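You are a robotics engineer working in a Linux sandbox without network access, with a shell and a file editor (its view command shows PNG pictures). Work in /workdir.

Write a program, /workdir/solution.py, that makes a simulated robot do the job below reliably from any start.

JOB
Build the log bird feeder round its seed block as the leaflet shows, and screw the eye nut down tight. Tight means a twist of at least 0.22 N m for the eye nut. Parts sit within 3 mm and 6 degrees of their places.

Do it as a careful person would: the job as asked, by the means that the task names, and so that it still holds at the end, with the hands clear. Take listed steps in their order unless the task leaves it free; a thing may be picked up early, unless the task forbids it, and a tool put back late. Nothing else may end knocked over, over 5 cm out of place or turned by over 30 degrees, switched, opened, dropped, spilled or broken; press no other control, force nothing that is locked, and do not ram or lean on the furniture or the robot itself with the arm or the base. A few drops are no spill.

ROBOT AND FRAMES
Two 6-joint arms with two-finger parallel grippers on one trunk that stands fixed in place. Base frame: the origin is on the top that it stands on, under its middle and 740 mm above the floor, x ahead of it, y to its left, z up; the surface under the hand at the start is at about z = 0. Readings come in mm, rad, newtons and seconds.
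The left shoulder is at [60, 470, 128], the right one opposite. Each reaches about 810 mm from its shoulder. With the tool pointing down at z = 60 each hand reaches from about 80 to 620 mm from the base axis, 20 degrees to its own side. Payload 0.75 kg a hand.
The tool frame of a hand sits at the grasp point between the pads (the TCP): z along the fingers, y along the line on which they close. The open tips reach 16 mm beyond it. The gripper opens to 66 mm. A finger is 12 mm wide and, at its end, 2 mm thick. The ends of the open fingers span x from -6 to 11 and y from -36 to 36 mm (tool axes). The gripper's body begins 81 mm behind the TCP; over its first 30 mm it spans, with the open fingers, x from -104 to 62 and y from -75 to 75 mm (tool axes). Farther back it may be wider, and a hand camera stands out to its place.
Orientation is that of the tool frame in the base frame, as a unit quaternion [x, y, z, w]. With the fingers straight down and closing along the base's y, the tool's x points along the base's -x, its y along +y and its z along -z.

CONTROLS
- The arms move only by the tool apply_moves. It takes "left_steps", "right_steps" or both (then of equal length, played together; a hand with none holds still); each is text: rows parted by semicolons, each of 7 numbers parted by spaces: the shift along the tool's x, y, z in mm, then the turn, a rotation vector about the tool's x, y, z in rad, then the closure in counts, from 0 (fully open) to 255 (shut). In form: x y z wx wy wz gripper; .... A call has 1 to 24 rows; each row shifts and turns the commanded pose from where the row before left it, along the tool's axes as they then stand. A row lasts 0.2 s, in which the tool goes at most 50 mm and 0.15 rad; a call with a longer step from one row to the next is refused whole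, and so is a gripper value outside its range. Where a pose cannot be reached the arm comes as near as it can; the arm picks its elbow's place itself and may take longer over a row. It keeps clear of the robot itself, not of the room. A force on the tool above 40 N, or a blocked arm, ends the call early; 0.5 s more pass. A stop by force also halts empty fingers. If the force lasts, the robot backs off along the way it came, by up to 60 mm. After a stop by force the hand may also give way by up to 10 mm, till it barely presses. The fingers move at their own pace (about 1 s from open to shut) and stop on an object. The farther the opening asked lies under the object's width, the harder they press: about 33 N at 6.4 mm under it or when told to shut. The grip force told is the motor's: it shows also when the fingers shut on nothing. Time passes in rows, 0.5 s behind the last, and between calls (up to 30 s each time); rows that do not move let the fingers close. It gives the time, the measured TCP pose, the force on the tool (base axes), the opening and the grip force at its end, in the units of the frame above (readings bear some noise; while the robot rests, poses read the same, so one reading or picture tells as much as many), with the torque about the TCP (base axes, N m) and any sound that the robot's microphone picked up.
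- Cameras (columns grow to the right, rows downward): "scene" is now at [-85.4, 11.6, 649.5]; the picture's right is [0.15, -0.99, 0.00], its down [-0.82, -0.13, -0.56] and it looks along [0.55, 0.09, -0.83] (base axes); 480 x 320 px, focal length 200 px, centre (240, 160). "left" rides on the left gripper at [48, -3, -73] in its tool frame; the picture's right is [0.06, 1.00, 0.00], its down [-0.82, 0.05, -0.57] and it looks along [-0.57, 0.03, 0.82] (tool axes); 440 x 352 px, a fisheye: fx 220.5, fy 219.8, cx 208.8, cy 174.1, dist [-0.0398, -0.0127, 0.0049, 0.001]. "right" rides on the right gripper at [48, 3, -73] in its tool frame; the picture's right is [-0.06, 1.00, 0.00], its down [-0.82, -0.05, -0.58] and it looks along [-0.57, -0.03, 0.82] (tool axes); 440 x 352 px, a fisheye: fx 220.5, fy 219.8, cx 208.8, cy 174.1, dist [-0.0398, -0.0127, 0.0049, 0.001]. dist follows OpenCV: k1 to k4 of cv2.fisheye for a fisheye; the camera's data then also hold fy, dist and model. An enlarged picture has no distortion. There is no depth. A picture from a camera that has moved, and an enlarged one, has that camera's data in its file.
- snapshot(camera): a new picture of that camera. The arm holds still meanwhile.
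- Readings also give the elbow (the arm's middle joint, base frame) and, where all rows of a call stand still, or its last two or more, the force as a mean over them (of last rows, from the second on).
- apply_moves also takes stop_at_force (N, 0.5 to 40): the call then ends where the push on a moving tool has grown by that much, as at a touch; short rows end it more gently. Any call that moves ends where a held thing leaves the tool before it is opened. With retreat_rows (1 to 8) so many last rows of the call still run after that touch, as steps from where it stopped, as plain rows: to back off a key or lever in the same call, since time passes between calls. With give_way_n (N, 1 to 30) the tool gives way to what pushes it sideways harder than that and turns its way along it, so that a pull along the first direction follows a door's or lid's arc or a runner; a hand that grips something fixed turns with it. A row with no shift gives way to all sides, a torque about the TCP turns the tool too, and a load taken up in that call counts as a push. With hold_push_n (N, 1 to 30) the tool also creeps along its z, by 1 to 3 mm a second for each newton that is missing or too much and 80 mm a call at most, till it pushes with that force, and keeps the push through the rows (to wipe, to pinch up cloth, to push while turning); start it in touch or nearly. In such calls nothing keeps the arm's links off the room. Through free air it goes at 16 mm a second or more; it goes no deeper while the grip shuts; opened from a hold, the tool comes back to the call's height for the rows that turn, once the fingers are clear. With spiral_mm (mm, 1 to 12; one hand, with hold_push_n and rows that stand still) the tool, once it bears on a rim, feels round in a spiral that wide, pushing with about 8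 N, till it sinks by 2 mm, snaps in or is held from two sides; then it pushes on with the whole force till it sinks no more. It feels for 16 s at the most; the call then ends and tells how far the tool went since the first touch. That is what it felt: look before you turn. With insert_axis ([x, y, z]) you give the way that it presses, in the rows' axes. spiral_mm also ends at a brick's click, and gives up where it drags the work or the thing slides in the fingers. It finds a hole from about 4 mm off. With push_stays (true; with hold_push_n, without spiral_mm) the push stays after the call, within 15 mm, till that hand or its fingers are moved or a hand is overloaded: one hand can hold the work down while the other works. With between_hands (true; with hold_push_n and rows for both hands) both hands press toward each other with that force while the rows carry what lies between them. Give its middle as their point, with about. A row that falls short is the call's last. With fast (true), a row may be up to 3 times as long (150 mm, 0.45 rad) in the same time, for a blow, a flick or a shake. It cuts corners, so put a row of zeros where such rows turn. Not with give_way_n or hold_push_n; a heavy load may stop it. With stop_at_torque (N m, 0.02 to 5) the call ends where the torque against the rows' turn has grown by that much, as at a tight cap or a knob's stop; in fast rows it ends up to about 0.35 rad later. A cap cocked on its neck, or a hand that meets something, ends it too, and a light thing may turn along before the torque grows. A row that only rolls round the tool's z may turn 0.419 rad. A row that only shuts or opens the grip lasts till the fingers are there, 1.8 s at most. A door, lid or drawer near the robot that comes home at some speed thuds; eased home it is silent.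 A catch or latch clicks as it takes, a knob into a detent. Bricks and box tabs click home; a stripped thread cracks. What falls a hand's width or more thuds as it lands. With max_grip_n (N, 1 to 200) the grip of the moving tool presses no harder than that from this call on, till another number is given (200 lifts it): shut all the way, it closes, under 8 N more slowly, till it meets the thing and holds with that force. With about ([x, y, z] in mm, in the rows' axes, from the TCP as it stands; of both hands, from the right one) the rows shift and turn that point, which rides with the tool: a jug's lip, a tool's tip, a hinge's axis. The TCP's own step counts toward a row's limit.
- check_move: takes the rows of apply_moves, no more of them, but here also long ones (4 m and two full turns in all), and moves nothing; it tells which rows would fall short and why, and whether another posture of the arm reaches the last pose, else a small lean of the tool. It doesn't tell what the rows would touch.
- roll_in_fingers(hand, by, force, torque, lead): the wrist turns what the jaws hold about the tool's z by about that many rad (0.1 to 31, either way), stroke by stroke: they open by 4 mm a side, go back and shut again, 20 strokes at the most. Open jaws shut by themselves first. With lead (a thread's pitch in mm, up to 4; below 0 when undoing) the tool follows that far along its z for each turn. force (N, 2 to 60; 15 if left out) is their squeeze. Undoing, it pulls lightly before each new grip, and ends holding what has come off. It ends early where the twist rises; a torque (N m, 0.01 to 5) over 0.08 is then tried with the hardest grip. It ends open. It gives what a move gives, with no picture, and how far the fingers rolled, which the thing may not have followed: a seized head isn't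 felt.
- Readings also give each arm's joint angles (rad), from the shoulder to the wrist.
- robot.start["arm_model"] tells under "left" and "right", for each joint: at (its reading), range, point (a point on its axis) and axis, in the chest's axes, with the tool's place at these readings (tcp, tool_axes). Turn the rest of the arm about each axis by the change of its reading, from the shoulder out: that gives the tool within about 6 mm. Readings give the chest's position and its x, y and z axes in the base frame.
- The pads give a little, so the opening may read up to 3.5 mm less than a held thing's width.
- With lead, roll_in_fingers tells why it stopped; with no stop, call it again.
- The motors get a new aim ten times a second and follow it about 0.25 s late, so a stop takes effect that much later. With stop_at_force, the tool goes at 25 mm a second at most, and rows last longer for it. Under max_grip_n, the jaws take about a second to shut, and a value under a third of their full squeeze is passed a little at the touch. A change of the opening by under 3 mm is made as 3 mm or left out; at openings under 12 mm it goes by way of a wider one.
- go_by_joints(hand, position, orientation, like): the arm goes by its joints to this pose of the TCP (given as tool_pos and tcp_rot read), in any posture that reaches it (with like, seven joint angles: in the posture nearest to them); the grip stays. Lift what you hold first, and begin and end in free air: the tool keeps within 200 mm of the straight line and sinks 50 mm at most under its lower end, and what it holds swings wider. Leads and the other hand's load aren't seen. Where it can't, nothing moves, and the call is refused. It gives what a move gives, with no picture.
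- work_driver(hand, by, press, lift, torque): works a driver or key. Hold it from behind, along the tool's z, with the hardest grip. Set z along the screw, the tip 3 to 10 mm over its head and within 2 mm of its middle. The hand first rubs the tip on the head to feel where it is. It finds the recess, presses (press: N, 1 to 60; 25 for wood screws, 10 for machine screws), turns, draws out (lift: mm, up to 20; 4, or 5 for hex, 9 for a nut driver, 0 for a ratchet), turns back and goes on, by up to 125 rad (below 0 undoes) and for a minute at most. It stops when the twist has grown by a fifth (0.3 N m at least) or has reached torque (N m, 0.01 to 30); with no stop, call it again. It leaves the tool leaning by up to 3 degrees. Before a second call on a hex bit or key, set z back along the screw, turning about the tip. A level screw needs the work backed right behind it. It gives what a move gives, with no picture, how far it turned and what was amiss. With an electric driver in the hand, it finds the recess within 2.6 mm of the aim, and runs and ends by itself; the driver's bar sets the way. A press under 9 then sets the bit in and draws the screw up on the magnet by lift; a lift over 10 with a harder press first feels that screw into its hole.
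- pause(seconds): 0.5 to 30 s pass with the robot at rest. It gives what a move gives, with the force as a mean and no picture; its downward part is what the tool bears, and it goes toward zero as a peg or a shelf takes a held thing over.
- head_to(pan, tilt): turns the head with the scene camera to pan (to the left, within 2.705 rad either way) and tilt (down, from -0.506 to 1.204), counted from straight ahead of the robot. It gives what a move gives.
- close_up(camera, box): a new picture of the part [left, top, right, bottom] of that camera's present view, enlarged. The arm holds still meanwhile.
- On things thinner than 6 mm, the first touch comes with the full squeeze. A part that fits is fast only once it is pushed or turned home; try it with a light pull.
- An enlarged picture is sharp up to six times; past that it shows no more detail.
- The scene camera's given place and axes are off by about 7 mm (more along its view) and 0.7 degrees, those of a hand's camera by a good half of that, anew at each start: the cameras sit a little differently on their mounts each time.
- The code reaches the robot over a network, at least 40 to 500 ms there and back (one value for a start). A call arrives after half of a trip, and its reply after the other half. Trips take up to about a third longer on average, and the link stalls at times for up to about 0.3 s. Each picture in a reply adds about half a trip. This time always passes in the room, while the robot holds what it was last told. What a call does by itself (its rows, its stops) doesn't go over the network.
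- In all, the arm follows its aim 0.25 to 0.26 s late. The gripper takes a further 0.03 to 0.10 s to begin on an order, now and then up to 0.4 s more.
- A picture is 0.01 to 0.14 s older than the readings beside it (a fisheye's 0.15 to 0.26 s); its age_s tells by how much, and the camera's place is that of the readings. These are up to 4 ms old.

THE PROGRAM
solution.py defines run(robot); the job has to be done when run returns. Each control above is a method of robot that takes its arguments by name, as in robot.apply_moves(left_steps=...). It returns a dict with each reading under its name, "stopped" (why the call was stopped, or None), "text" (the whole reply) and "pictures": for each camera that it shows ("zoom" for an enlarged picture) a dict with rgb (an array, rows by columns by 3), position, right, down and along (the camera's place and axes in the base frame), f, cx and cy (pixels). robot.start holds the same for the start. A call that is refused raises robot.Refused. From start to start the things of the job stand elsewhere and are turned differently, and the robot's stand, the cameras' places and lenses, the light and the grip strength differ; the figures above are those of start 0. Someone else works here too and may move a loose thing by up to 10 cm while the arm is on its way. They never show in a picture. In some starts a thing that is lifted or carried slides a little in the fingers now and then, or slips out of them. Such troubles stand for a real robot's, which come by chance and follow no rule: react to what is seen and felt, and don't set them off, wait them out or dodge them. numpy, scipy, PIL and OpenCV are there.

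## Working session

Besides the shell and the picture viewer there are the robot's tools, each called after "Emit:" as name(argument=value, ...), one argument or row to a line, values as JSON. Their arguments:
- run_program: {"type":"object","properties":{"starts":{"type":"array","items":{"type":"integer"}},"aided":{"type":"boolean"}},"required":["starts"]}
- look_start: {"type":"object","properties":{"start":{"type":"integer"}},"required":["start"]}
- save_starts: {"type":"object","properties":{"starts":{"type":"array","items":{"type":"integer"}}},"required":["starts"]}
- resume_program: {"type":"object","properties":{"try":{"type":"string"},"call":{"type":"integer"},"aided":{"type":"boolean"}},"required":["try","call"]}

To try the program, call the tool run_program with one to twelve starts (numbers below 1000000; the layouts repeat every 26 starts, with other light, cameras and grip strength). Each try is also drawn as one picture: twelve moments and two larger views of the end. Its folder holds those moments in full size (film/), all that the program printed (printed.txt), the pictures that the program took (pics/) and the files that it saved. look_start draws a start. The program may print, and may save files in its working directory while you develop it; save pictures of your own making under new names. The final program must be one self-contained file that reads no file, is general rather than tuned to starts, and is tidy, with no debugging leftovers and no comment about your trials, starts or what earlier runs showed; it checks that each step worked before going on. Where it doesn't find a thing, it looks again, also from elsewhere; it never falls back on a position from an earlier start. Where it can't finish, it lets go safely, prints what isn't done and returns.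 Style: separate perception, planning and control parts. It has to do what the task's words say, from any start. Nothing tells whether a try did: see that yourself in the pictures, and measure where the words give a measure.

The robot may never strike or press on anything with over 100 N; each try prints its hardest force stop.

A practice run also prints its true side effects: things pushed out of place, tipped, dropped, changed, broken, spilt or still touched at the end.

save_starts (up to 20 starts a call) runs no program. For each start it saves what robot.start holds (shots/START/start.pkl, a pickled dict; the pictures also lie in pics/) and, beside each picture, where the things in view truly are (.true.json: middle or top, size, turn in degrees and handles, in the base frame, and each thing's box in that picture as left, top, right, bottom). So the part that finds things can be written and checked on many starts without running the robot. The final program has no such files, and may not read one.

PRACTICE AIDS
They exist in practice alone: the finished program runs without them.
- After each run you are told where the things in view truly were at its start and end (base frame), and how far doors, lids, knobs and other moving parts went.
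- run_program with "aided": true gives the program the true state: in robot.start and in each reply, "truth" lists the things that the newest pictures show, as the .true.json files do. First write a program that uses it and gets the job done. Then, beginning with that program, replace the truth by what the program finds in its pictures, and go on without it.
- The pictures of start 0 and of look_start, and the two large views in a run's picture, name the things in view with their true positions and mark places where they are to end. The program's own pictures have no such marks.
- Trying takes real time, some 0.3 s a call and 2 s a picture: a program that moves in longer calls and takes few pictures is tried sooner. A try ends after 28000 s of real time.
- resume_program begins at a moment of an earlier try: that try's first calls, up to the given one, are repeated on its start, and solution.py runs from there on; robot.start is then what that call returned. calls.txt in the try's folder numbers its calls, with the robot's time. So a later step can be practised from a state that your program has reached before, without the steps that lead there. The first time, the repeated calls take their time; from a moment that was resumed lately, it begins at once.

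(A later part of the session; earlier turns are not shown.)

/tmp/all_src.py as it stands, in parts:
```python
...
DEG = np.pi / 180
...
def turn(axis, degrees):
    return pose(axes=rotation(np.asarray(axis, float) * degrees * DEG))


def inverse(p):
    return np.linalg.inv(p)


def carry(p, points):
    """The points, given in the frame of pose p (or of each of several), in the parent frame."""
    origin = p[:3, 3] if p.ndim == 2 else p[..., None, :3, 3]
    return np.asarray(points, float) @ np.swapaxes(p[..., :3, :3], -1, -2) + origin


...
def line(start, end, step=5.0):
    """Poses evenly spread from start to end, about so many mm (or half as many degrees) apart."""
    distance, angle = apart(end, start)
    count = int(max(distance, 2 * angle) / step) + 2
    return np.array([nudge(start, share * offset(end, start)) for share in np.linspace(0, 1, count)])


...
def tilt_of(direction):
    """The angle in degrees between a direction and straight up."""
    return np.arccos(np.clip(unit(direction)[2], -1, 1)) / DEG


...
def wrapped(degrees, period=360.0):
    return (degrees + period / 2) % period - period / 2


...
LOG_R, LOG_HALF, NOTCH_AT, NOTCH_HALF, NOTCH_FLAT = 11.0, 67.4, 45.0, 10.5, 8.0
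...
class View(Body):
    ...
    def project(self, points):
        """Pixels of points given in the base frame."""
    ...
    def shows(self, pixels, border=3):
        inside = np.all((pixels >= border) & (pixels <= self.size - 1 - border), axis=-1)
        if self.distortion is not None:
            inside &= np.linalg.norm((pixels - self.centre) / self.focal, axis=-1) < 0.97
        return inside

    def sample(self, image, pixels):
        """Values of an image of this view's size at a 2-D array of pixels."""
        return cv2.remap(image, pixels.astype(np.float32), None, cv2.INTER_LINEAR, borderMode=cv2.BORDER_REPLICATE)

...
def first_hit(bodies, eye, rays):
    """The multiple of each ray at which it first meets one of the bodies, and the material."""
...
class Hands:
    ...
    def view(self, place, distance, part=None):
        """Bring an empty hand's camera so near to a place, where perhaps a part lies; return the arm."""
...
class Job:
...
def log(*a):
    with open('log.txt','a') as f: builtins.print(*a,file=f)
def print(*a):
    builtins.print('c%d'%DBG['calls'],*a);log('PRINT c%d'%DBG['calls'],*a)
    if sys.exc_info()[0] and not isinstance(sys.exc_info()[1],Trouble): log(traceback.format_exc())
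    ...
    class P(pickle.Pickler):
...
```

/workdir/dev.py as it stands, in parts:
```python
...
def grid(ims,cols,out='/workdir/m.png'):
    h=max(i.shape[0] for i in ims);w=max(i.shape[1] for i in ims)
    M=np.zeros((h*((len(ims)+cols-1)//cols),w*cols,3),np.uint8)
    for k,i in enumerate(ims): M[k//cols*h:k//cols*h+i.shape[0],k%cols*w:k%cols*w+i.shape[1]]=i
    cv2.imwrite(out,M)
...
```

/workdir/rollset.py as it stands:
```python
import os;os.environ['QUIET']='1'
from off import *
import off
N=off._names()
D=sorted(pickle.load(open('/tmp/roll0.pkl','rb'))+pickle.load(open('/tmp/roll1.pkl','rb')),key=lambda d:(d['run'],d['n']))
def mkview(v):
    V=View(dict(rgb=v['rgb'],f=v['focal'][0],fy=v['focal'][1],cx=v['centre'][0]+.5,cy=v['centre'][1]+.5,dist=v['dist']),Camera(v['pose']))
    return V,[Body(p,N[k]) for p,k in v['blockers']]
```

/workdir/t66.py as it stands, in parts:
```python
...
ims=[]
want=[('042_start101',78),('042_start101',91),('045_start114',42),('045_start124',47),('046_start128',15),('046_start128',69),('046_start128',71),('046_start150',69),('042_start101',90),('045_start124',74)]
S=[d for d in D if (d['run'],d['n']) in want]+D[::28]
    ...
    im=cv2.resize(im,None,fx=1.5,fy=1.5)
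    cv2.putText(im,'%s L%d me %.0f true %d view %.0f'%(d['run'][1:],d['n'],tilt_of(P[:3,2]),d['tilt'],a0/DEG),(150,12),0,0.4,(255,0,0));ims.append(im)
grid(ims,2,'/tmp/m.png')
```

View /tmp/m.png

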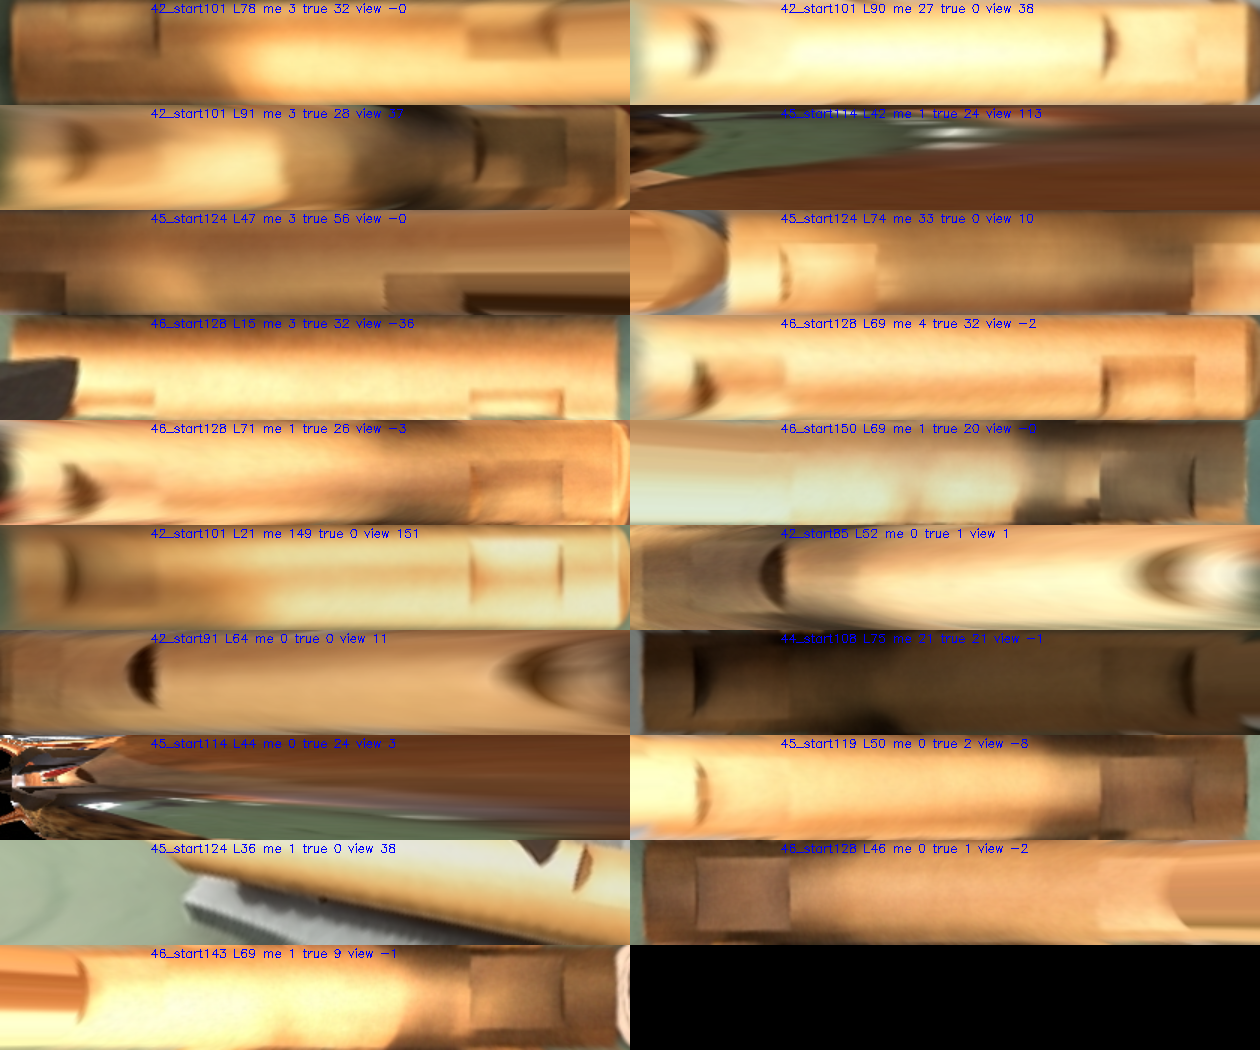

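```bash
cd /workdir && cat > t67.py <<'EOF'
from rollset import *
ROLLS=np.arange(-90,90,2.0)
def roll_scores(view,P,blockers):
    eye=carry(inverse(P),view.position);facing=np.arctan2(eye[1],eye[2])/DEG
    half=np.arccos(min(LOG_R/np.hypot(*eye[1:]),1))/DEG
    angles=facing+np.arange(-66,67,3.0)*half/90
    total=np.zeros(len(ROLLS));mass=0
    inside=(np.abs(wrapped(angles+ROLLS[:,None],180))<43.3)*1.0
    for end in (-1,1):
        x,a=np.meshgrid(end*(NOTCH_AT+np.arange(-17,17.1,0.5)),angles*DEG)
        pts=carry(P,np.stack([x,LOG_R*np.sin(a),LOG_R*np.cos(a)],-1).reshape(-1,3))
        px=view.project(pts).reshape(*x.shape,2)
        ok=(view.shows(px)&(first_hit(blockers,view.position,pts-view.position)[0]>0.99).reshape(x.shape)).all(axis=1)
        if ok.sum()<15: continue
        I=np.sqrt(view.sample(view.smooth,px)+10)
        res=np.linalg.norm(px[:,-1]-px[:,0],axis=1)/34
        if MODE==0:
            lo,hi=I[:,:6].mean(axis=1,keepdims=True),I[:,-6:].mean(axis=1,keepdims=True)
            d=I-(lo+(hi-lo)*np.linspace(-.04,1.04,x.shape[1])[:,None])
            E=np.sqrt((d[:,11:-11]**2).sum(axis=2).mean(axis=1))
        else:
            G=np.linalg.norm(I[:,4:]-I[:,:-4],axis=2)
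            bg=np.median(G,axis=1)
            E=np.maximum(G[:,6:17].max(axis=1)+G[:,-17:-6].max(axis=1)-MODE*bg*(MODE>1),0)
        t=np.log(E+EPS)
        w=ok*np.linalg.norm(np.gradient(px[:,34],axis=0),axis=1)**PW*np.minimum(res,2)
        t=t-(t@w)/w.sum();box=inside-(inside@w)[:,None]/w.sum()
        c=(box*w)@t/np.sqrt((box**2@w+0.02*w.sum())*(t**2@w+0.02*w.sum()))
        total+=c*w.sum();mass+=w.sum()
    return total,mass
for MODE,EPS,PW in [(0,0.1,0.5),(1,0.1,0.5),(2,0.2,0.5),(2,0.2,1),(2,0.5,0.5)] if len(sys.argv)<2 else [eval(sys.argv[1])]:
    rows=[]
    for d in D:
        if d['run'] in('045_start114','045_start124') or abs(d['pose'][2,0])>0.2: continue
        if 'V' not in d: d['V']=[mkview(v) for v in d['views']]
        S=[roll_scores(V,d['pose'],B) for V,B in d['V']]
        mass=sum(m for _,m in S);s=sum(t for t,_ in S)/max(mass,1e-9);k=np.argmax(s)
        f=lambda t:min(t,180-t)
        new=f(tilt_of((d['pose']@turn(X,ROLLS[k]))[:3,2]));old=f(tilt_of(d['pose'][:3,2]))
        rows.append((abs(new-f(d['tilt'])),abs(old-f(d['tilt'])),s[k],s[k]-s[45],mass,ROLLS[k],d['held']))
        if len(sys.argv)>1 and (rows[-1][0]>8 or rows[-1][1]>8): print(d['run'],d['n'],'held' if d['held'] else 'loose','true',d['tilt'],'old %.0f new %.0f corr %.2f gain %.2f mass %.0f'%(old,new,s[k],s[k]-s[45],mass))
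    R=np.array(rows);print(MODE,EPS,PW,len(R),'median',np.median(R[:,0]),'>8:',(R[:,0]>8).sum(),'>15',(R[:,0]>15).sum(),'old>15',(R[:,1]>15).sum(),[( (R[:,2]>c).sum(),((R[:,2]>c)&(R[:,0]>10)).sum()) for c in (.5,.6,.7,.8)])
EOF
python3 t67.py | sed 's/np.int64//g'
```

```text
0 0.1 0.5 190 median 10.40612869524592 >8: 105 >15 74 old>15 31 [((150), (60)), ((129), (46)), ((96), (26)), ((43), (10))]
1 0.1 0.5 190 median 1.6783529993596136 >8: 30 >15 11 old>15 31 [((184), (18)), ((172), (15)), ((158), (13)), ((88), (6))]
2 0.2 0.5 190 median 1.7303338746904249 >8: 27 >15 10 old>15 31 [((185), (16)), ((175), (13)), ((163), (13)), ((96), (7))]
2 0.2 1 190 median 1.7303338746904249 >8: 32 >15 12 old>15 31 [((185), (20)), ((175), (16)), ((158), (16)), ((91), (7))]
2 0.5 0.5 190 median 1.7303338746904249 >8: 31 >15 12 old>15 31 [((185), (19)), ((174), (16)), ((153), (14)), ((82), (8))]
```

```bash
cd /workdir && python3 t67.py "(2,0.2,0.5)" | sed 's/np.int64//g; s/_start/ /'
```

```text
042 101 21 loose true 0 old 31 new 3 corr 0.84 gain 0.79 mass 195
042 101 42 held true 1 old 0 new 80 corr 0.36 gain 0.67 mass 95
042 101 73 loose true 32 old 31 new 51 corr 0.75 gain 0.25 mass 113
042 101 78 loose true 32 old 3 new 33 corr 0.91 gain 0.82 mass 85
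042 101 79 loose true 32 old 3 new 36 corr 0.90 gain 0.76 mass 107
042 101 83 loose true 0 old 16 new 2 corr 0.81 gain 0.17 mass 197
042 101 84 loose true 20 old 20 new 28 corr 0.88 gain 0.04 mass 62
042 101 85 loose true 20 old 21 new 31 corr 0.88 gain 0.04 mass 67
042 101 90 loose true 0 old 27 new 1 corr 0.85 gain 0.39 mass 99
042 101 91 held true 28 old 3 new 29 corr 0.80 gain 0.38 mass 130
042 101 92 held true 28 old 1 new 30 corr 0.70 gain 0.57 mass 130
042 101 93 held true 28 old 0 new 36 corr 0.58 gain 0.67 mass 130
042 101 94 held true 28 old 1 new 33 corr 0.58 gain 0.55 mass 130
042 101 95 held true 29 old 0 new 34 corr 0.63 gain 0.32 mass 130
042 101 96 held true 28 old 1 new 61 corr 0.49 gain 0.71 mass 130
042 101 97 held true 29 old 0 new 10 corr 0.35 gain 0.03 mass 130
042 86 44 held true 179 old 1 new 16 corr 0.57 gain 0.01 mass 74
042 86 65 held true 2 old 1 new 15 corr 0.83 gain 0.07 mass 93
042 87 58 held true 2 old 1 new 13 corr 0.90 gain 0.25 mass 89
042 89 88 held true 1 old 0 new 14 corr 0.80 gain 0.31 mass 79
044 108 25 held true 1 old 1 new 9 corr 0.82 gain 0.13 mass 96
044 110 18 loose true 0 old 13 new 3 corr 0.74 gain 0.03 mass 207
044 86 36 held true 2 old 1 new 10 corr 0.70 gain 0.15 mass 95
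045 116 16 held true 1 old 0 new 10 corr 0.86 gain 0.08 mass 95
045 116 31 held true 1 old 1 new 33 corr 0.35 gain 0.53 mass 96
045 120 29 loose true 0 old 2 new 8 corr 0.78 gain 0.06 mass 105
045 123 47 loose true 0 old 1 new 11 corr 0.75 gain 0.06 mass 84
045 123 51 held true 1 old 0 new 12 corr 0.70 gain 0.04 mass 96
046 125 57 held true 179 old 0 new 14 corr 0.83 gain 0.05 mass 95
046 125 63 held true 1 old 1 new 30 corr 0.71 gain 0.11 mass 90
046 128 15 loose true 32 old 3 new 33 corr 0.65 gain 0.26 mass 145
046 128 58 held true 1 old 1 new 10 corr 0.81 gain 0.06 mass 94
046 128 69 loose true 32 old 4 new 30 corr 0.92 gain 0.59 mass 100
046 128 70 held true 27 old 0 new 28 corr 0.84 gain 0.75 mass 135
046 128 71 held true 26 old 1 new 30 corr 0.85 gain 0.79 mass 135
046 128 72 held true 26 old 0 new 28 corr 0.80 gain 0.73 mass 135
046 128 73 held true 26 old 1 new 32 corr 0.80 gain 0.71 mass 135
046 128 74 held true 26 old 0 new 32 corr 0.82 gain 0.71 mass 135
046 128 75 held true 26 old 1 new 31 corr 0.86 gain 0.77 mass 135
046 128 76 held true 27 old 0 new 32 corr 0.85 gain 0.79 mass 135
046 128 77 held true 26 old 0 new 28 corr 0.88 gain 0.78 mass 135
046 128 78 held true 27 old 0 new 28 corr 0.90 gain 0.77 mass 135
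046 128 79 held true 26 old 0 new 32 corr 0.89 gain 0.84 mass 135
046 128 80 held true 26 old 0 new 28 corr 0.88 gain 0.76 mass 135
046 129 37 loose true 10 old 8 new 26 corr 0.75 gain 0.13 mass 62
046 150 26 loose true 0 old 1 new 15 corr 0.76 gain 0.12 mass 79
046 150 64 loose true 0 old 16 new 1 corr 0.83 gain 0.16 mass 213
046 150 65 loose true 0 old 19 new 6 corr 0.78 gain 0.22 mass 77
046 150 69 held true 20 old 1 new 34 corr 0.90 gain 0.70 mass 92
046 150 70 held true 20 old 1 new 31 corr 0.90 gain 0.65 mass 92
046 150 136 loose true 0 old 49 new 15 corr 0.53 gain 0.69 mass 196
046 150 204 loose true 0 old 49 new 21 corr 0.51 gain 0.76 mass 194
2 0.2 0.5 190 median 1.7303338746904249 >8: 27 >15 10 old>15 31 [((185), (16)), ((175), (13)), ((163), (13)), ((96), (7))]
```

```bash
cd /workdir && cat > t68.py <<'EOF'
from rollset import *
want=[('042_start86',65),('042_start87',58),('042_start89',88),('046_start125',57),('046_start125',63),('046_start150',26),('046_start150',69),('046_start129',37),('042_start101',73),('046_start128',75),('045_start123',47),('042_start101',42)]
ims=[]
for d in [d for d in D if (d['run'],d['n']) in want]:
    V,B=mkview(d['views'][-1]);P=d['pose']
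    eye=carry(inverse(P),V.position);a0=np.arctan2(eye[1],eye[2])/DEG;row=[]
    for end in(-1,1):
        x,a=np.meshgrid(end*(45+np.linspace(-17,17,170)),(a0+np.linspace(-80,80,160))*DEG)
        pts=np.stack([x,11*np.sin(a),11*np.cos(a)],-1)
        I=V.sample(V.smooth,V.project(carry(P,pts.reshape(-1,3))).reshape(160,170,2))
        G=np.linalg.norm(np.sqrt(I[:,10:]+10)-np.sqrt(I[:,:-10]+10),axis=2)
        im=np.hstack([I[:,:,::-1],np.repeat((G*200).clip(0,255)[:,:,None],3,2)[:,::1]]).astype(np.uint8).copy()
        for e in(-43.3,43.3): y=int(80+wrapped(e-a0,180));cv2.line(im,(0,y),(12,y),(255,0,0),2);cv2.line(im,(170,y),(182,y),(255,0,0),2)
        row.append(im)
    im=np.hstack(row).copy();cv2.putText(im,'%s L%d me %.0f true %d'%(d['run'][1:],d['n'],tilt_of(P[:3,2]),d['tilt']),(20,12),0,0.4,(255,0,0));ims.append(im)
grid(ims,2,'/tmp/m.png')
EOF
python3 t68.py
```

```text
(no output)
```

View /tmp/m.png

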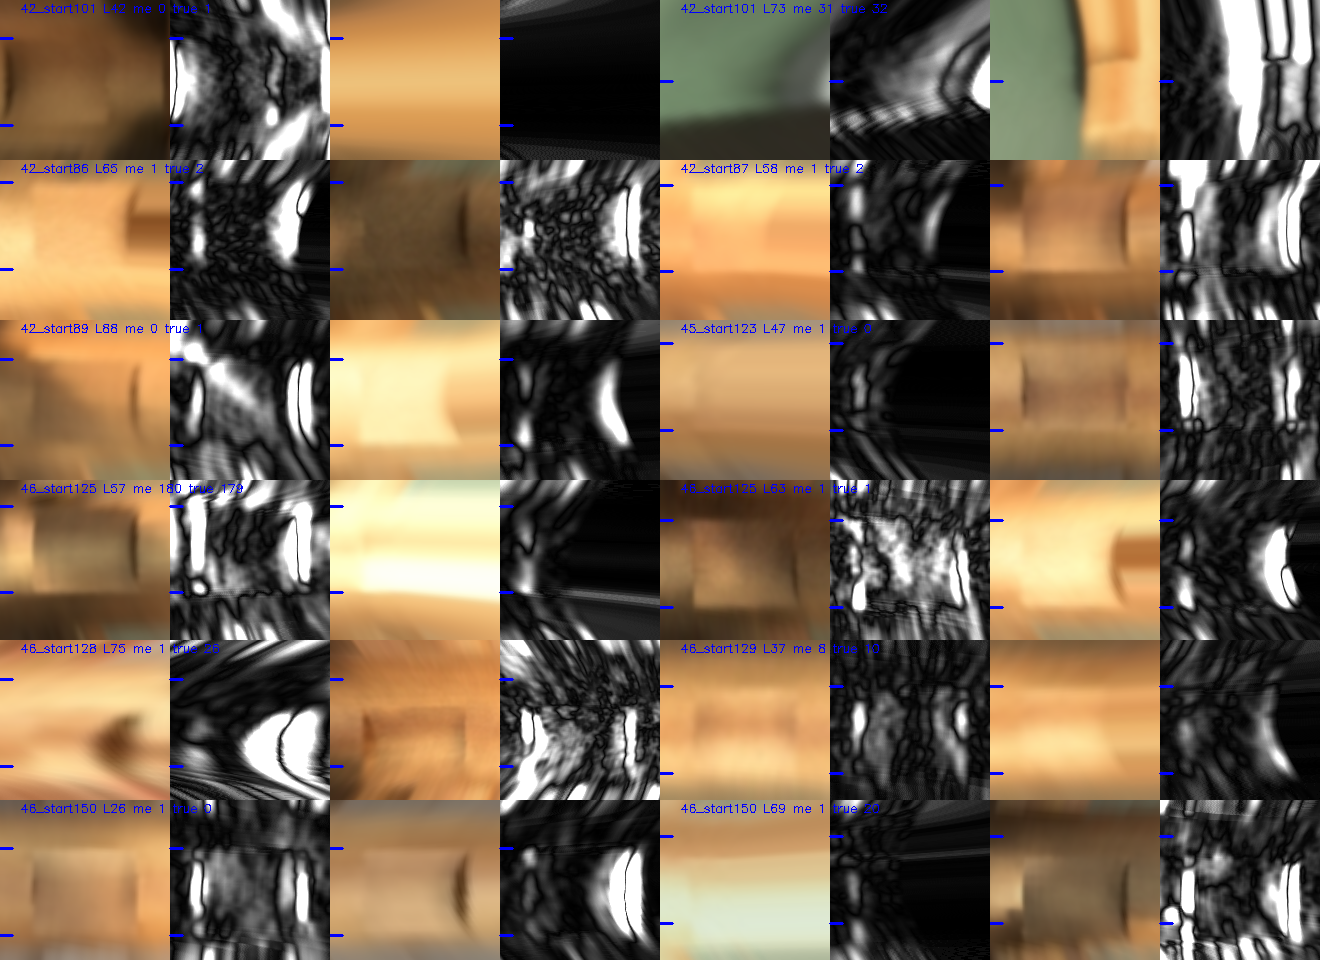

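```bash
cd /workdir && cat > t67.py <<'EOF'
from rollset import *
ROLLS=np.arange(-90,90,2.0)
def unwrap(view,P,blockers):
    eye=carry(inverse(P),view.position);facing=np.arctan2(eye[1],eye[2])/DEG
    half=np.arccos(min(LOG_R/np.hypot(*eye[1:]),1))/DEG
    angles=facing+np.arange(-70,71,2.5)*half/90;out=[]
    for end in (-1,1):
        x,a=np.meshgrid(end*(NOTCH_AT+np.arange(-17,17.1,0.5)),angles*DEG)
        pts=carry(P,np.stack([x,LOG_R*np.sin(a),LOG_R*np.cos(a)],-1).reshape(-1,3))
        px=view.project(pts).reshape(*x.shape,2)
        ok=(view.shows(px)&(first_hit(blockers,view.position,pts-view.position)[0]>0.99).reshape(x.shape)).all(axis=1)
        if ok.sum()>20: out.append((angles,px,ok,np.sqrt(view.sample(view.smooth,px)+10)))
    return out
def corr(t,T,w,reg):
    t=t-(t@w)/w.sum();T=T-(T@w)[:,None]/w.sum()
    return (T*w)@t/np.sqrt((T**2@w+reg*w.sum())*(t**2@w+reg*w.sum()))
def roll_scores(U,EPS=0.2,SH=0.5,LAM=0.5,RES=1.0,PW=0.5,BG=2,SIG=4,E2=0.05):
    total=np.zeros(len(ROLLS));mass=1e-9
    for angles,px,ok,I in U:
        off=np.abs(wrapped(angles+ROLLS[:,None],180))
        res=np.linalg.norm(px[:,-1]-px[:,0],axis=1)/34
        G=np.linalg.norm(I[:,4:]-I[:,:-4],axis=2)
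        E=np.maximum(G[:,6:17].max(axis=1)+G[:,-17:-6].max(axis=1)-BG*np.median(G,axis=1),0)
        w=ok*np.linalg.norm(np.gradient(px[:,34],axis=0),axis=1)**PW*np.minimum(res,2)**RES
        c=corr(np.log(E+EPS),np.maximum(1-(off/45)**2,0)**SH,w,0.02)
        dif=I[:,17:-17].mean(axis=1)-(I[:,:8].mean(axis=1)+I[:,-8:].mean(axis=1))/2
        S=np.linalg.norm(np.gradient(dif,axis=0),axis=1)
        c2=corr(np.log(S+E2),np.exp(-0.5*((off-43.3)/SIG)**2),w,0.02)
        total+=(c+LAM*c2)/(1+LAM)*w.sum();mass+=w.sum()
    return total/mass,mass
D=[d for d in D if d['run'] not in('045_start114','045_start124') and abs(d['pose'][2,0])<0.2 and (d['run'],d['n']) not in(('042_start101',73),('046_start150',136),('046_start150',204))]
for d in D: d['U']=sum((unwrap(V,d['pose'],B) for V,B in map(mkview,d['views'])),[]);del d['views']
def test(show=0,**k):
    rows=[]
    for d in D:
        s,mass=roll_scores(d['U'],**k);j=np.argmax(s);f=lambda t:min(t,180-t)
        new=f(tilt_of((d['pose']@turn(X,ROLLS[j]))[:3,2]));old=f(tilt_of(d['pose'][:3,2]))
        rows.append((abs(new-f(d['tilt'])),abs(old-f(d['tilt'])),s[j],s[j]-s[45],mass,ROLLS[j],d['held']))
        if show and (rows[-1][0]>6 or rows[-1][1]>8): print(d['run'][1:3],d['run'][9:],d['n'],'held' if d['held'] else 'loose','true',d['tilt'],'old %.0f new %.0f corr %.2f gain %.2f mass %.0f'%(old,new,s[j],s[j]-s[45],mass))
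    R=np.array(rows);print(k,len(R),'mean %.2f'%np.minimum(R[:,0],20).mean(),'>6:',(R[:,0]>6).sum(),'>12',(R[:,0]>12).sum(),'rolled mean %.1f'%np.minimum(R[R[:,1]>10,0],20).mean())
if len(sys.argv)>1: test(1,**eval('dict(%s)'%sys.argv[1]))
else:
    test()
    for key,vals in dict(EPS=(.1,.4),SH=(0.01,0.25,1),LAM=(0,1,2),RES=(0,2),PW=(0,1),BG=(0,3),SIG=(2.5,6),E2=(.02,.1)).items():
        for v in vals: test(**{key:v})
EOF
python3 t67.py
```

```text
{} 187 mean 2.20 >6: 18 >12 8 rolled mean 2.4
{'EPS': 0.1} 187 mean 2.18 >6: 18 >12 8 rolled mean 2.4
{'EPS': 0.4} 187 mean 2.18 >6: 18 >12 8 rolled mean 2.4
{'SH': 0.01} 187 mean 3.61 >6: 35 >12 24 rolled mean 4.7
{'SH': 0.25} 187 mean 2.50 >6: 22 >12 9 rolled mean 3.2
{'SH': 1} 187 mean 2.27 >6: 20 >12 8 rolled mean 2.1
{'LAM': 0} 187 mean 2.55 >6: 17 >12 6 rolled mean 3.2
{'LAM': 1} 187 mean 2.55 >6: 22 >12 11 rolled mean 3.0
{'LAM': 2} 187 mean 4.58 >6: 46 >12 35 rolled mean 6.1
{'RES': 0} 187 mean 2.28 >6: 19 >12 8 rolled mean 2.2
{'RES': 2} 187 mean 2.20 >6: 18 >12 6 rolled mean 2.5
{'PW': 0} 187 mean 2.20 >6: 17 >12 8 rolled mean 2.4
{'PW': 1} 187 mean 2.25 >6: 19 >12 7 rolled mean 2.9
{'BG': 0} 187 mean 2.21 >6: 18 >12 7 rolled mean 2.5
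{'BG': 3} 187 mean 2.20 >6: 17 >12 7 rolled mean 2.4
{'SIG': 2.5} 187 mean 1.97 >6: 17 >12 5 rolled mean 2.2
{'SIG': 6} 187 mean 2.39 >6: 16 >12 7 rolled mean 3.0
{'E2': 0.02} 187 mean 2.21 >6: 18 >12 8 rolled mean 2.4
{'E2': 0.1} 187 mean 2.20 >6: 18 >12 8 rolled mean 2.5
```

```bash
cd /workdir && python3 t67.py "SIG=2.5,RES=2,SH=0.75,BG=0,PW=0,LAM=0.4"; python3 t67.py "RES=2,SH=1,BG=0,PW=0,LAM=0" | tail -1
```

```text
42 101 21 loose true 0 old 31 new 3 corr 0.71 gain 0.70 mass 425
42 101 42 held true 1 old 0 new 70 corr 0.29 gain 0.34 mass 228
42 101 78 loose true 32 old 3 new 31 corr 0.71 gain 0.59 mass 227
42 101 79 loose true 32 old 3 new 32 corr 0.62 gain 0.48 mass 235
42 101 83 loose true 0 old 16 new 4 corr 0.67 gain 0.16 mass 432
42 101 90 loose true 0 old 27 new 1 corr 0.70 gain 0.41 mass 197
42 101 91 held true 28 old 3 new 31 corr 0.71 gain 0.63 mass 248
42 101 92 held true 28 old 1 new 32 corr 0.58 gain 0.68 mass 248
42 101 93 held true 28 old 0 new 56 corr 0.47 gain 0.74 mass 248
42 101 94 held true 28 old 1 new 31 corr 0.33 gain 0.49 mass 247
42 101 95 held true 29 old 0 new 30 corr 0.55 gain 0.52 mass 247
42 101 96 held true 28 old 1 new 61 corr 0.36 gain 0.59 mass 247
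42 101 97 held true 29 old 0 new 88 corr 0.14 gain 0.23 mass 247
42 86 58 loose true 0 old 1 new 8 corr 0.53 gain 0.06 mass 175
42 87 21 held true 0 old 1 new 7 corr 0.69 gain 0.07 mass 107
42 87 58 held true 2 old 1 new 11 corr 0.66 gain 0.04 mass 228
44 101 36 held true 9 old 2 new 2 corr 0.72 gain 0.00 mass 228
44 104 70 held true 4 old 1 new 11 corr 0.68 gain 0.11 mass 228
44 110 18 loose true 0 old 13 new 1 corr 0.65 gain 0.10 mass 472
44 87 58 held true 1 old 1 new 16 corr 0.64 gain 0.04 mass 228
45 116 31 held true 1 old 1 new 75 corr 0.32 gain 0.21 mass 228
45 119 61 held true 1 old 1 new 19 corr 0.66 gain 0.17 mass 228
46 125 57 held true 179 old 0 new 10 corr 0.74 gain 0.05 mass 228
46 128 15 loose true 32 old 3 new 31 corr 0.49 gain 0.16 mass 328
46 128 69 loose true 32 old 4 new 30 corr 0.72 gain 0.46 mass 201
46 128 70 held true 27 old 0 new 26 corr 0.62 gain 0.50 mass 254
46 128 71 held true 26 old 1 new 28 corr 0.62 gain 0.54 mass 253
46 128 72 held true 26 old 0 new 26 corr 0.60 gain 0.48 mass 253
46 128 73 held true 26 old 1 new 28 corr 0.58 gain 0.47 mass 253
46 128 74 held true 26 old 0 new 28 corr 0.59 gain 0.43 mass 253
46 128 75 held true 26 old 1 new 27 corr 0.66 gain 0.53 mass 252
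46 128 76 held true 27 old 0 new 28 corr 0.65 gain 0.55 mass 252
46 128 77 held true 26 old 0 new 28 corr 0.68 gain 0.58 mass 251
46 128 78 held true 27 old 0 new 28 corr 0.68 gain 0.55 mass 251
46 128 79 held true 26 old 0 new 28 corr 0.68 gain 0.61 mass 251
46 128 80 held true 26 old 0 new 26 corr 0.67 gain 0.59 mass 251
46 129 67 held true 1 old 0 new 10 corr 0.64 gain 0.04 mass 228
46 149 67 held true 0 old 1 new 12 corr 0.66 gain 0.18 mass 228
46 150 64 loose true 0 old 16 new 2 corr 0.73 gain 0.23 mass 463
46 150 65 loose true 0 old 19 new 2 corr 0.70 gain 0.26 mass 203
46 150 69 held true 20 old 1 new 30 corr 0.72 gain 0.55 mass 228
46 150 70 held true 20 old 1 new 29 corr 0.70 gain 0.48 mass 228
{'SIG': 2.5, 'RES': 2, 'SH': 0.75, 'BG': 0, 'PW': 0, 'LAM': 0.4} 187 mean 2.24 >6: 17 >12 8 rolled mean 4.0
{'RES': 2, 'SH': 1, 'BG': 0, 'PW': 0, 'LAM': 0} 187 mean 3.49 >6: 28 >12 11 rolled mean 6.2
```

```bash
cd /workdir && cat /tmp/ed.py; sed -n 1,45p src/i_looks.py; sed -n 150,321p src/d_search.py
```

```text
def sub(f,a,b,n=1):
    p='/workdir/src/'+f if not f.startswith('/') else f;s=open(p).read();assert s.count(a)>=1,(f,a);assert n!=1 or s.count(a)==1,(f,a,s.count(a));open(p,'w').write(s.replace(a,b))
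def cut(f,a,b,new):
    p='/workdir/src/'+f if not f.startswith('/') else f;s=open(p).read();i=s.index(a);j=s.index(b,i);open(p,'w').write(s[:i]+new+s[j:])
# ======================================================================================
# Perception: looking through the robot's cameras
# ======================================================================================

# The share of a part's outline that shows, how far off its seat it is (1: just too far), and its pose on the floor.
Finding = collections.namedtuple('Finding', 'share askew local')


class Eyes:
    """Takes pictures, and brings the world and the hands into line with them."""

    BARS = (0.72, 0.66, 0.6, 0.52)

    def __init__(self, rig, world):
        self.rig, self.world = rig, world
        self.head = self.wide = None

    def _picture(self, camera, box=None):
        if box is None:
            return self.rig.call('snapshot', camera=camera)['pictures'][camera]
        return self.rig.call('close_up', camera=camera, box=[int(edge) for edge in box])['pictures']['zoom']

    def _close_view(self, name, whole, centre, radius):
        """An enlarged view of a ball of space, from the camera that took the whole view."""
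        middle = whole.project(centre)
        half = max(radius * whole.focal[0] / np.linalg.norm(centre - whole.position), 27)
        half = np.minimum(np.array([1.5 if name == 'scene' else 1, 1]) * int(min(half, 130)), whole.size // 2)
        middle = np.clip(middle, half, whole.size - half).round()
        return View(self._picture(name, [*(middle - half), *(middle + half)]), whole.parent)

    def _panorama(self):
        """Six enlarged pictures of the table, joined into one view."""
        tile = np.array([3, 2]) * min(int(self.wide.focal[0] / 5), 53)
        top = self.wide.project(np.array([760.0, 0, 70]))[1]
        corner = np.clip([self.wide.size[0] / 2 - 1.5 * tile[0], top], 0, self.wide.size - tile * (3, 2)).astype(int)
        rows = [[self._picture('scene', [*(corner + tile * (i, j)), *(corner + tile * (i + 1, j + 1))])
                 for i in range(3)] for j in range(2)]
        joined = np.vstack([np.hstack([picture['rgb'] for picture in row]) for row in rows])
        return View(dict(rows[0][0], rgb=joined), self.head)

    def _robot_in(self, view):
        """The bodies of the robot that may show in a view."""
        own = [arm.palm for arm in self.rig.arms if view.rides_on(arm.hand)]
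        return [body for body in self.rig.bodies() if body not in own]

        return np.sum(self.gains[cell, shape.skin_materials[few]] * weight * seen, axis=1) / (weight.sum(axis=1) + 1e-9)

    def guesses(self, kind, rest, tries=5000, keep=60):
        """The best few poses of a part that lies in this way: random guesses, bred toward more gain."""
        shape, random = kind.looks, self.random
        merit = np.maximum(self.gains[:, np.unique(shape.skin_materials)].max(axis=1) - 0.2, 0) ** 2
        merit = merit * (self.material != ANY) + 1e-9
        picks = random.choice(len(merit), tries, p=merit / merit.sum())
        pixels, poses = self.pixels[picks], np.tile(rest, (tries, 1, 1))
        if kind not in FIXTURES:
            behind = self.view.position[2] + self.rays[picks, 2] * np.minimum(self.reach[picks], 1e4)
            poses[:, 2, 3] += np.where(np.arange(tries) % 3, 10, np.clip(behind, 0, 200))
        poses[:, :3] = about(2, random.uniform(0, 2 * np.pi, tries)) @ poses[:, :3]
        spots = np.einsum('nij,nj->ni', poses[:, :3, :3], random.choice(shape.skin, tries)) + poses[:, :3, 3]
        poses[:, :3, 3] += self.view.on_level(pixels, spots[:, 2:]) - spots
        size = kind.size
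        for spread in (1.0, 0.6, 0.35, 0.2, 0.1):
            poses = self._best(kind, poses, keep, size * spread / 8)[0]
            young = np.repeat(poses, 16, axis=0)
            young[:, :3, :3] = about(2, random.normal(size=len(young)) * 25 * DEG * spread) @ young[:, :3, :3]
            young[:, :2, 3] += random.normal(size=(len(young), 2)) * size / 8 * spread
            poses = np.vstack([poses, young])
            keep = keep * 3 // 4
        return self._best(kind, poses, 6, size / 6)

    def _best(self, kind, poses, count, spacing):
        gain = self.gain(kind, poses)
        chosen = distinct(kind, poses, gain, count, spacing)
        return poses[chosen], gain[chosen]

    def _steel(self):
        """A picture of how much each pixel looks like steel on bare ground: it glints, and it mirrors the warm room."""
        scale = self.view.focal[0] / (1.2 * self.view.position[2])
        colour = cv2.GaussianBlur(self.view.rgb, (0, 0), max(0.5 * scale, 0.8))[self.pixels[:, 1], self.pixels[:, 0]] + 8
        redness = np.log(colour[:, 0] / colour[:, 1]).reshape(self.size[::-1])
        disc = cv2.getStructuringElement(cv2.MORPH_ELLIPSE, (int(26 * scale / self.PITCH) | 1,) * 2)
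        on_tray = redness.ravel()[self.material == TRAY]
        ground = np.maximum(cv2.morphologyEx(redness, cv2.MORPH_OPEN, disc), np.percentile(on_tray, 30) if len(on_tray) else -1)
        warmth = np.clip((redness - ground) / 0.06 - 0.3, 0, 1)
        grey = self.likeness[:, [STEEL, TRAY, MAT, BLACK]].max(axis=1)
        glint = (grey * self._contrast(int(26 * scale) | 1, 1, 0.25)).reshape(warmth.shape)
        plain, bare = (cv2.erode(np.isin(self.material, materials).astype(np.uint8).reshape(warmth.shape), np.ones((7, 7)))
                       for materials in ((TRAY, MAT), (TRAY, MAT, BOARD)))
        wooden = CHANCE[self.view.colour[self.pixels[:, 1], self.pixels[:, 0]]][:, [WOOD, SEED]].sum(axis=1).reshape(warmth.shape)
        return (np.where(plain, 1 - (1 - warmth) * (1 - 0.4 * glint), glint * bare) * (1 - wooden)).astype(np.float32)

    def _nut_guesses(self, steel, spot):
        """Poses in which the nut's silhouette covers the most steel round a spot: some at rest, some leaning; and that area."""
        frame = pose(spot, axes_from(spot - self.view.position, X))
        poses, covered = NUT_OUTLINES.match(lambda cells: steel(carry(frame, cells)) - 0.3)
        poses = frame @ poses
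        lean = np.linalg.norm(levelling(NUT, poses), axis=1)
        fits = covered > max(60, covered.max() / 2)
        resting, leaning = (poses[kept][distinct(NUT, poses[kept], covered[kept], 9, 9.0)]
                            for kept in (fits & (lean < 0.3), fits & (lean > 0.3) & (lean < 0.7)))
        guesses = [*(levelled(NUT, where) for where in resting), *leaning]
        lowered = [shift(*(frame[:3, 2] * (8 - carry(guess, NUT.dots)[:, 2].min()) / frame[2, 2])) @ guess for guess in guesses]
        return lowered, covered.max()

    def _find_nut(self):
        """The nut, which may lean in any way: at one of the largest spots of steel, in the turn whose edges suit best."""
        view, picture = self.view, self._steel()

        def steel(points):
            pixels = view.project(points)
            return view.sample(picture, pixels / self.PITCH) * view.shows(pixels)

        points = np.moveaxis(np.mgrid[240:800:2, -700:700:2, 20:21][..., 0], 0, -1)
        distance = np.linalg.norm(points - view.position, axis=-1)
        areas = cv2.GaussianBlur(steel(points) ** 2 * (view.position[2] - 20) / distance * (distance < 2 * view.focal[0]), (0, 0), 5)
        best, support, least = None, 0.0, areas.max() / 2
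        for _ in range(3):
            spot = points.reshape(-1, 3)[np.argmax(areas)]
            guesses, covered = self._nut_guesses(steel, spot) if areas.max() > least else ([], 0)
            areas[np.linalg.norm(points - spot, axis=-1) < 40] = 0
            if guesses:
                nut = Part(NUT, guesses[0])
                share = best_fit([(view, [nut], self.known)], nut, guesses, rest_belief(NUT, 6.0, 10.0))[0]
                nut.mix_ups = [inverse(nut.pose) @ guess for guess in guesses]
                on_tray = any(body.shape is PARTS_TRAY.shape and apart(body.pose, nut.pose)[0] < 190 for body in self.known)
                merit = share + covered / 800 - (0.1 if on_tray else 0.25)
                best, support = max((best, support), (nut, merit), key=lambda option: option[1])
        return best, support

    def find(self, kind):
        """The likeliest further part of this kind, and the share of its outline that the view bears out."""
        if kind is NUT:
            return self._find_nut()
        if self.gains is None:
            self.gains = self._gains()
        guesses = [guess for rest in kind.rests for guess in zip(*self.guesses(kind, rest))]
        for rack in (body for body in self.known if body.shape is RACK.shape and kind is LOG):
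            guesses += zip(rack.pose @ RACK_SLOTS, self.gain(kind, rack.pose @ RACK_SLOTS) * 1.1)
        guesses.sort(key=lambda guess: -guess[1])
        best, merit, support = None, 0.0, 0.0
        for where, gain in guesses:
            if gain < max(0.1, 0.6 * guesses[0][1]) or support > 0.85:
                break
            body = Body(where, kind.looks)
            fit = Fit([(self.view, [body], self.known)], {body: rest_belief(kind, 12.0, 10.0)})
            fit.run((12.0, 6.0, 3.0, 1.5)[kind not in FIXTURES:])
            share, gain = weighed(fit.support(body)), self.gain(kind, body.pose[None])[0]
            part = Part(kind, body.pose)
            if on_table(self.table, part) and gain > 0.1 and share * gain ** 0.5 > merit:
                best, merit, support = part, share * gain ** 0.5, share
        return best, support


class World:
    """What is known of the things on the table. It is stale when something is not where it was."""

    def __init__(self):
        self.table, self.room, self.parts, self.stale = None, None, [], False
        self.last_seen, self.searches = {}, 0

    def of(self, *kinds):
        return [part for part in self.parts if part.kind in kinds]

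    def loose(self, *kinds):
        """The parts that still lie about."""
        return [part for part in self.of(*kinds or KINDS) if part.parent is None and part.kind not in FIXTURES]

    def lacks(self, kind):
        return len(self.of(kind)) < kind.count

    @property
    def floor(self):
        return next(iter(self.of(FLOOR)), None)

    def feeder(self):
        """The floor, and the parts that sit on it."""
        return [self.floor] + [part for part in self.parts if part.parent is self.floor]

    def on_seat(self, kind, seat):
        return [part for part in self.of(kind) if part.parent is self.floor and apart(part.local, seat)[0] < 14]

    def open_steps(self):
        """The steps that have empty seats: each a kind of part and those seats."""
        steps = [(kind, [seat for seat in seats if not self.on_seat(kind, seat)]) for kind, seats in STEPS]
        return [step for step in steps if step[1]]

    def doubt_top(self):
        """Cast doubt on the parts of the last step that has been begun."""
        layers = [[part for seat in seats for part in self.on_seat(kind, seat)] for kind, seats in STEPS]
        for part in next((layer for layer in layers[::-1] if layer), ()):
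            part.sure = False

    def forget(self, part):
        self.last_seen[part.kind] = part.middle
        self.parts.remove(part)

    def discover(self, view, kinds, blockers, bars):
        """Add and return the lacking parts of these kinds that the view shows; the bars are ever lower shares of outline.

        Bits of other things look like the nut, so it comes last and has to meet the first bar.
        """
        count = len(self.parts)
        rounds = [(bar, [kind for kind in kinds if kind is not NUT]) for bar in bars] + [(bars[0], [NUT] * (NUT in kinds))]
        for bar, sought in rounds:
            lacking = [kind for kind in sought if self.lacks(kind)]
            self.searches += 1
            search = lacking and Search(view, self.table, [*self.parts, *blockers], self.searches)
            for kind in lacking:
                while self.lacks(kind):
                    part, support = search.find(kind)
                    if support < bar:
                        break
                    search.add(part)
                    self.parts.append(part)
        return self.parts[count:]
```

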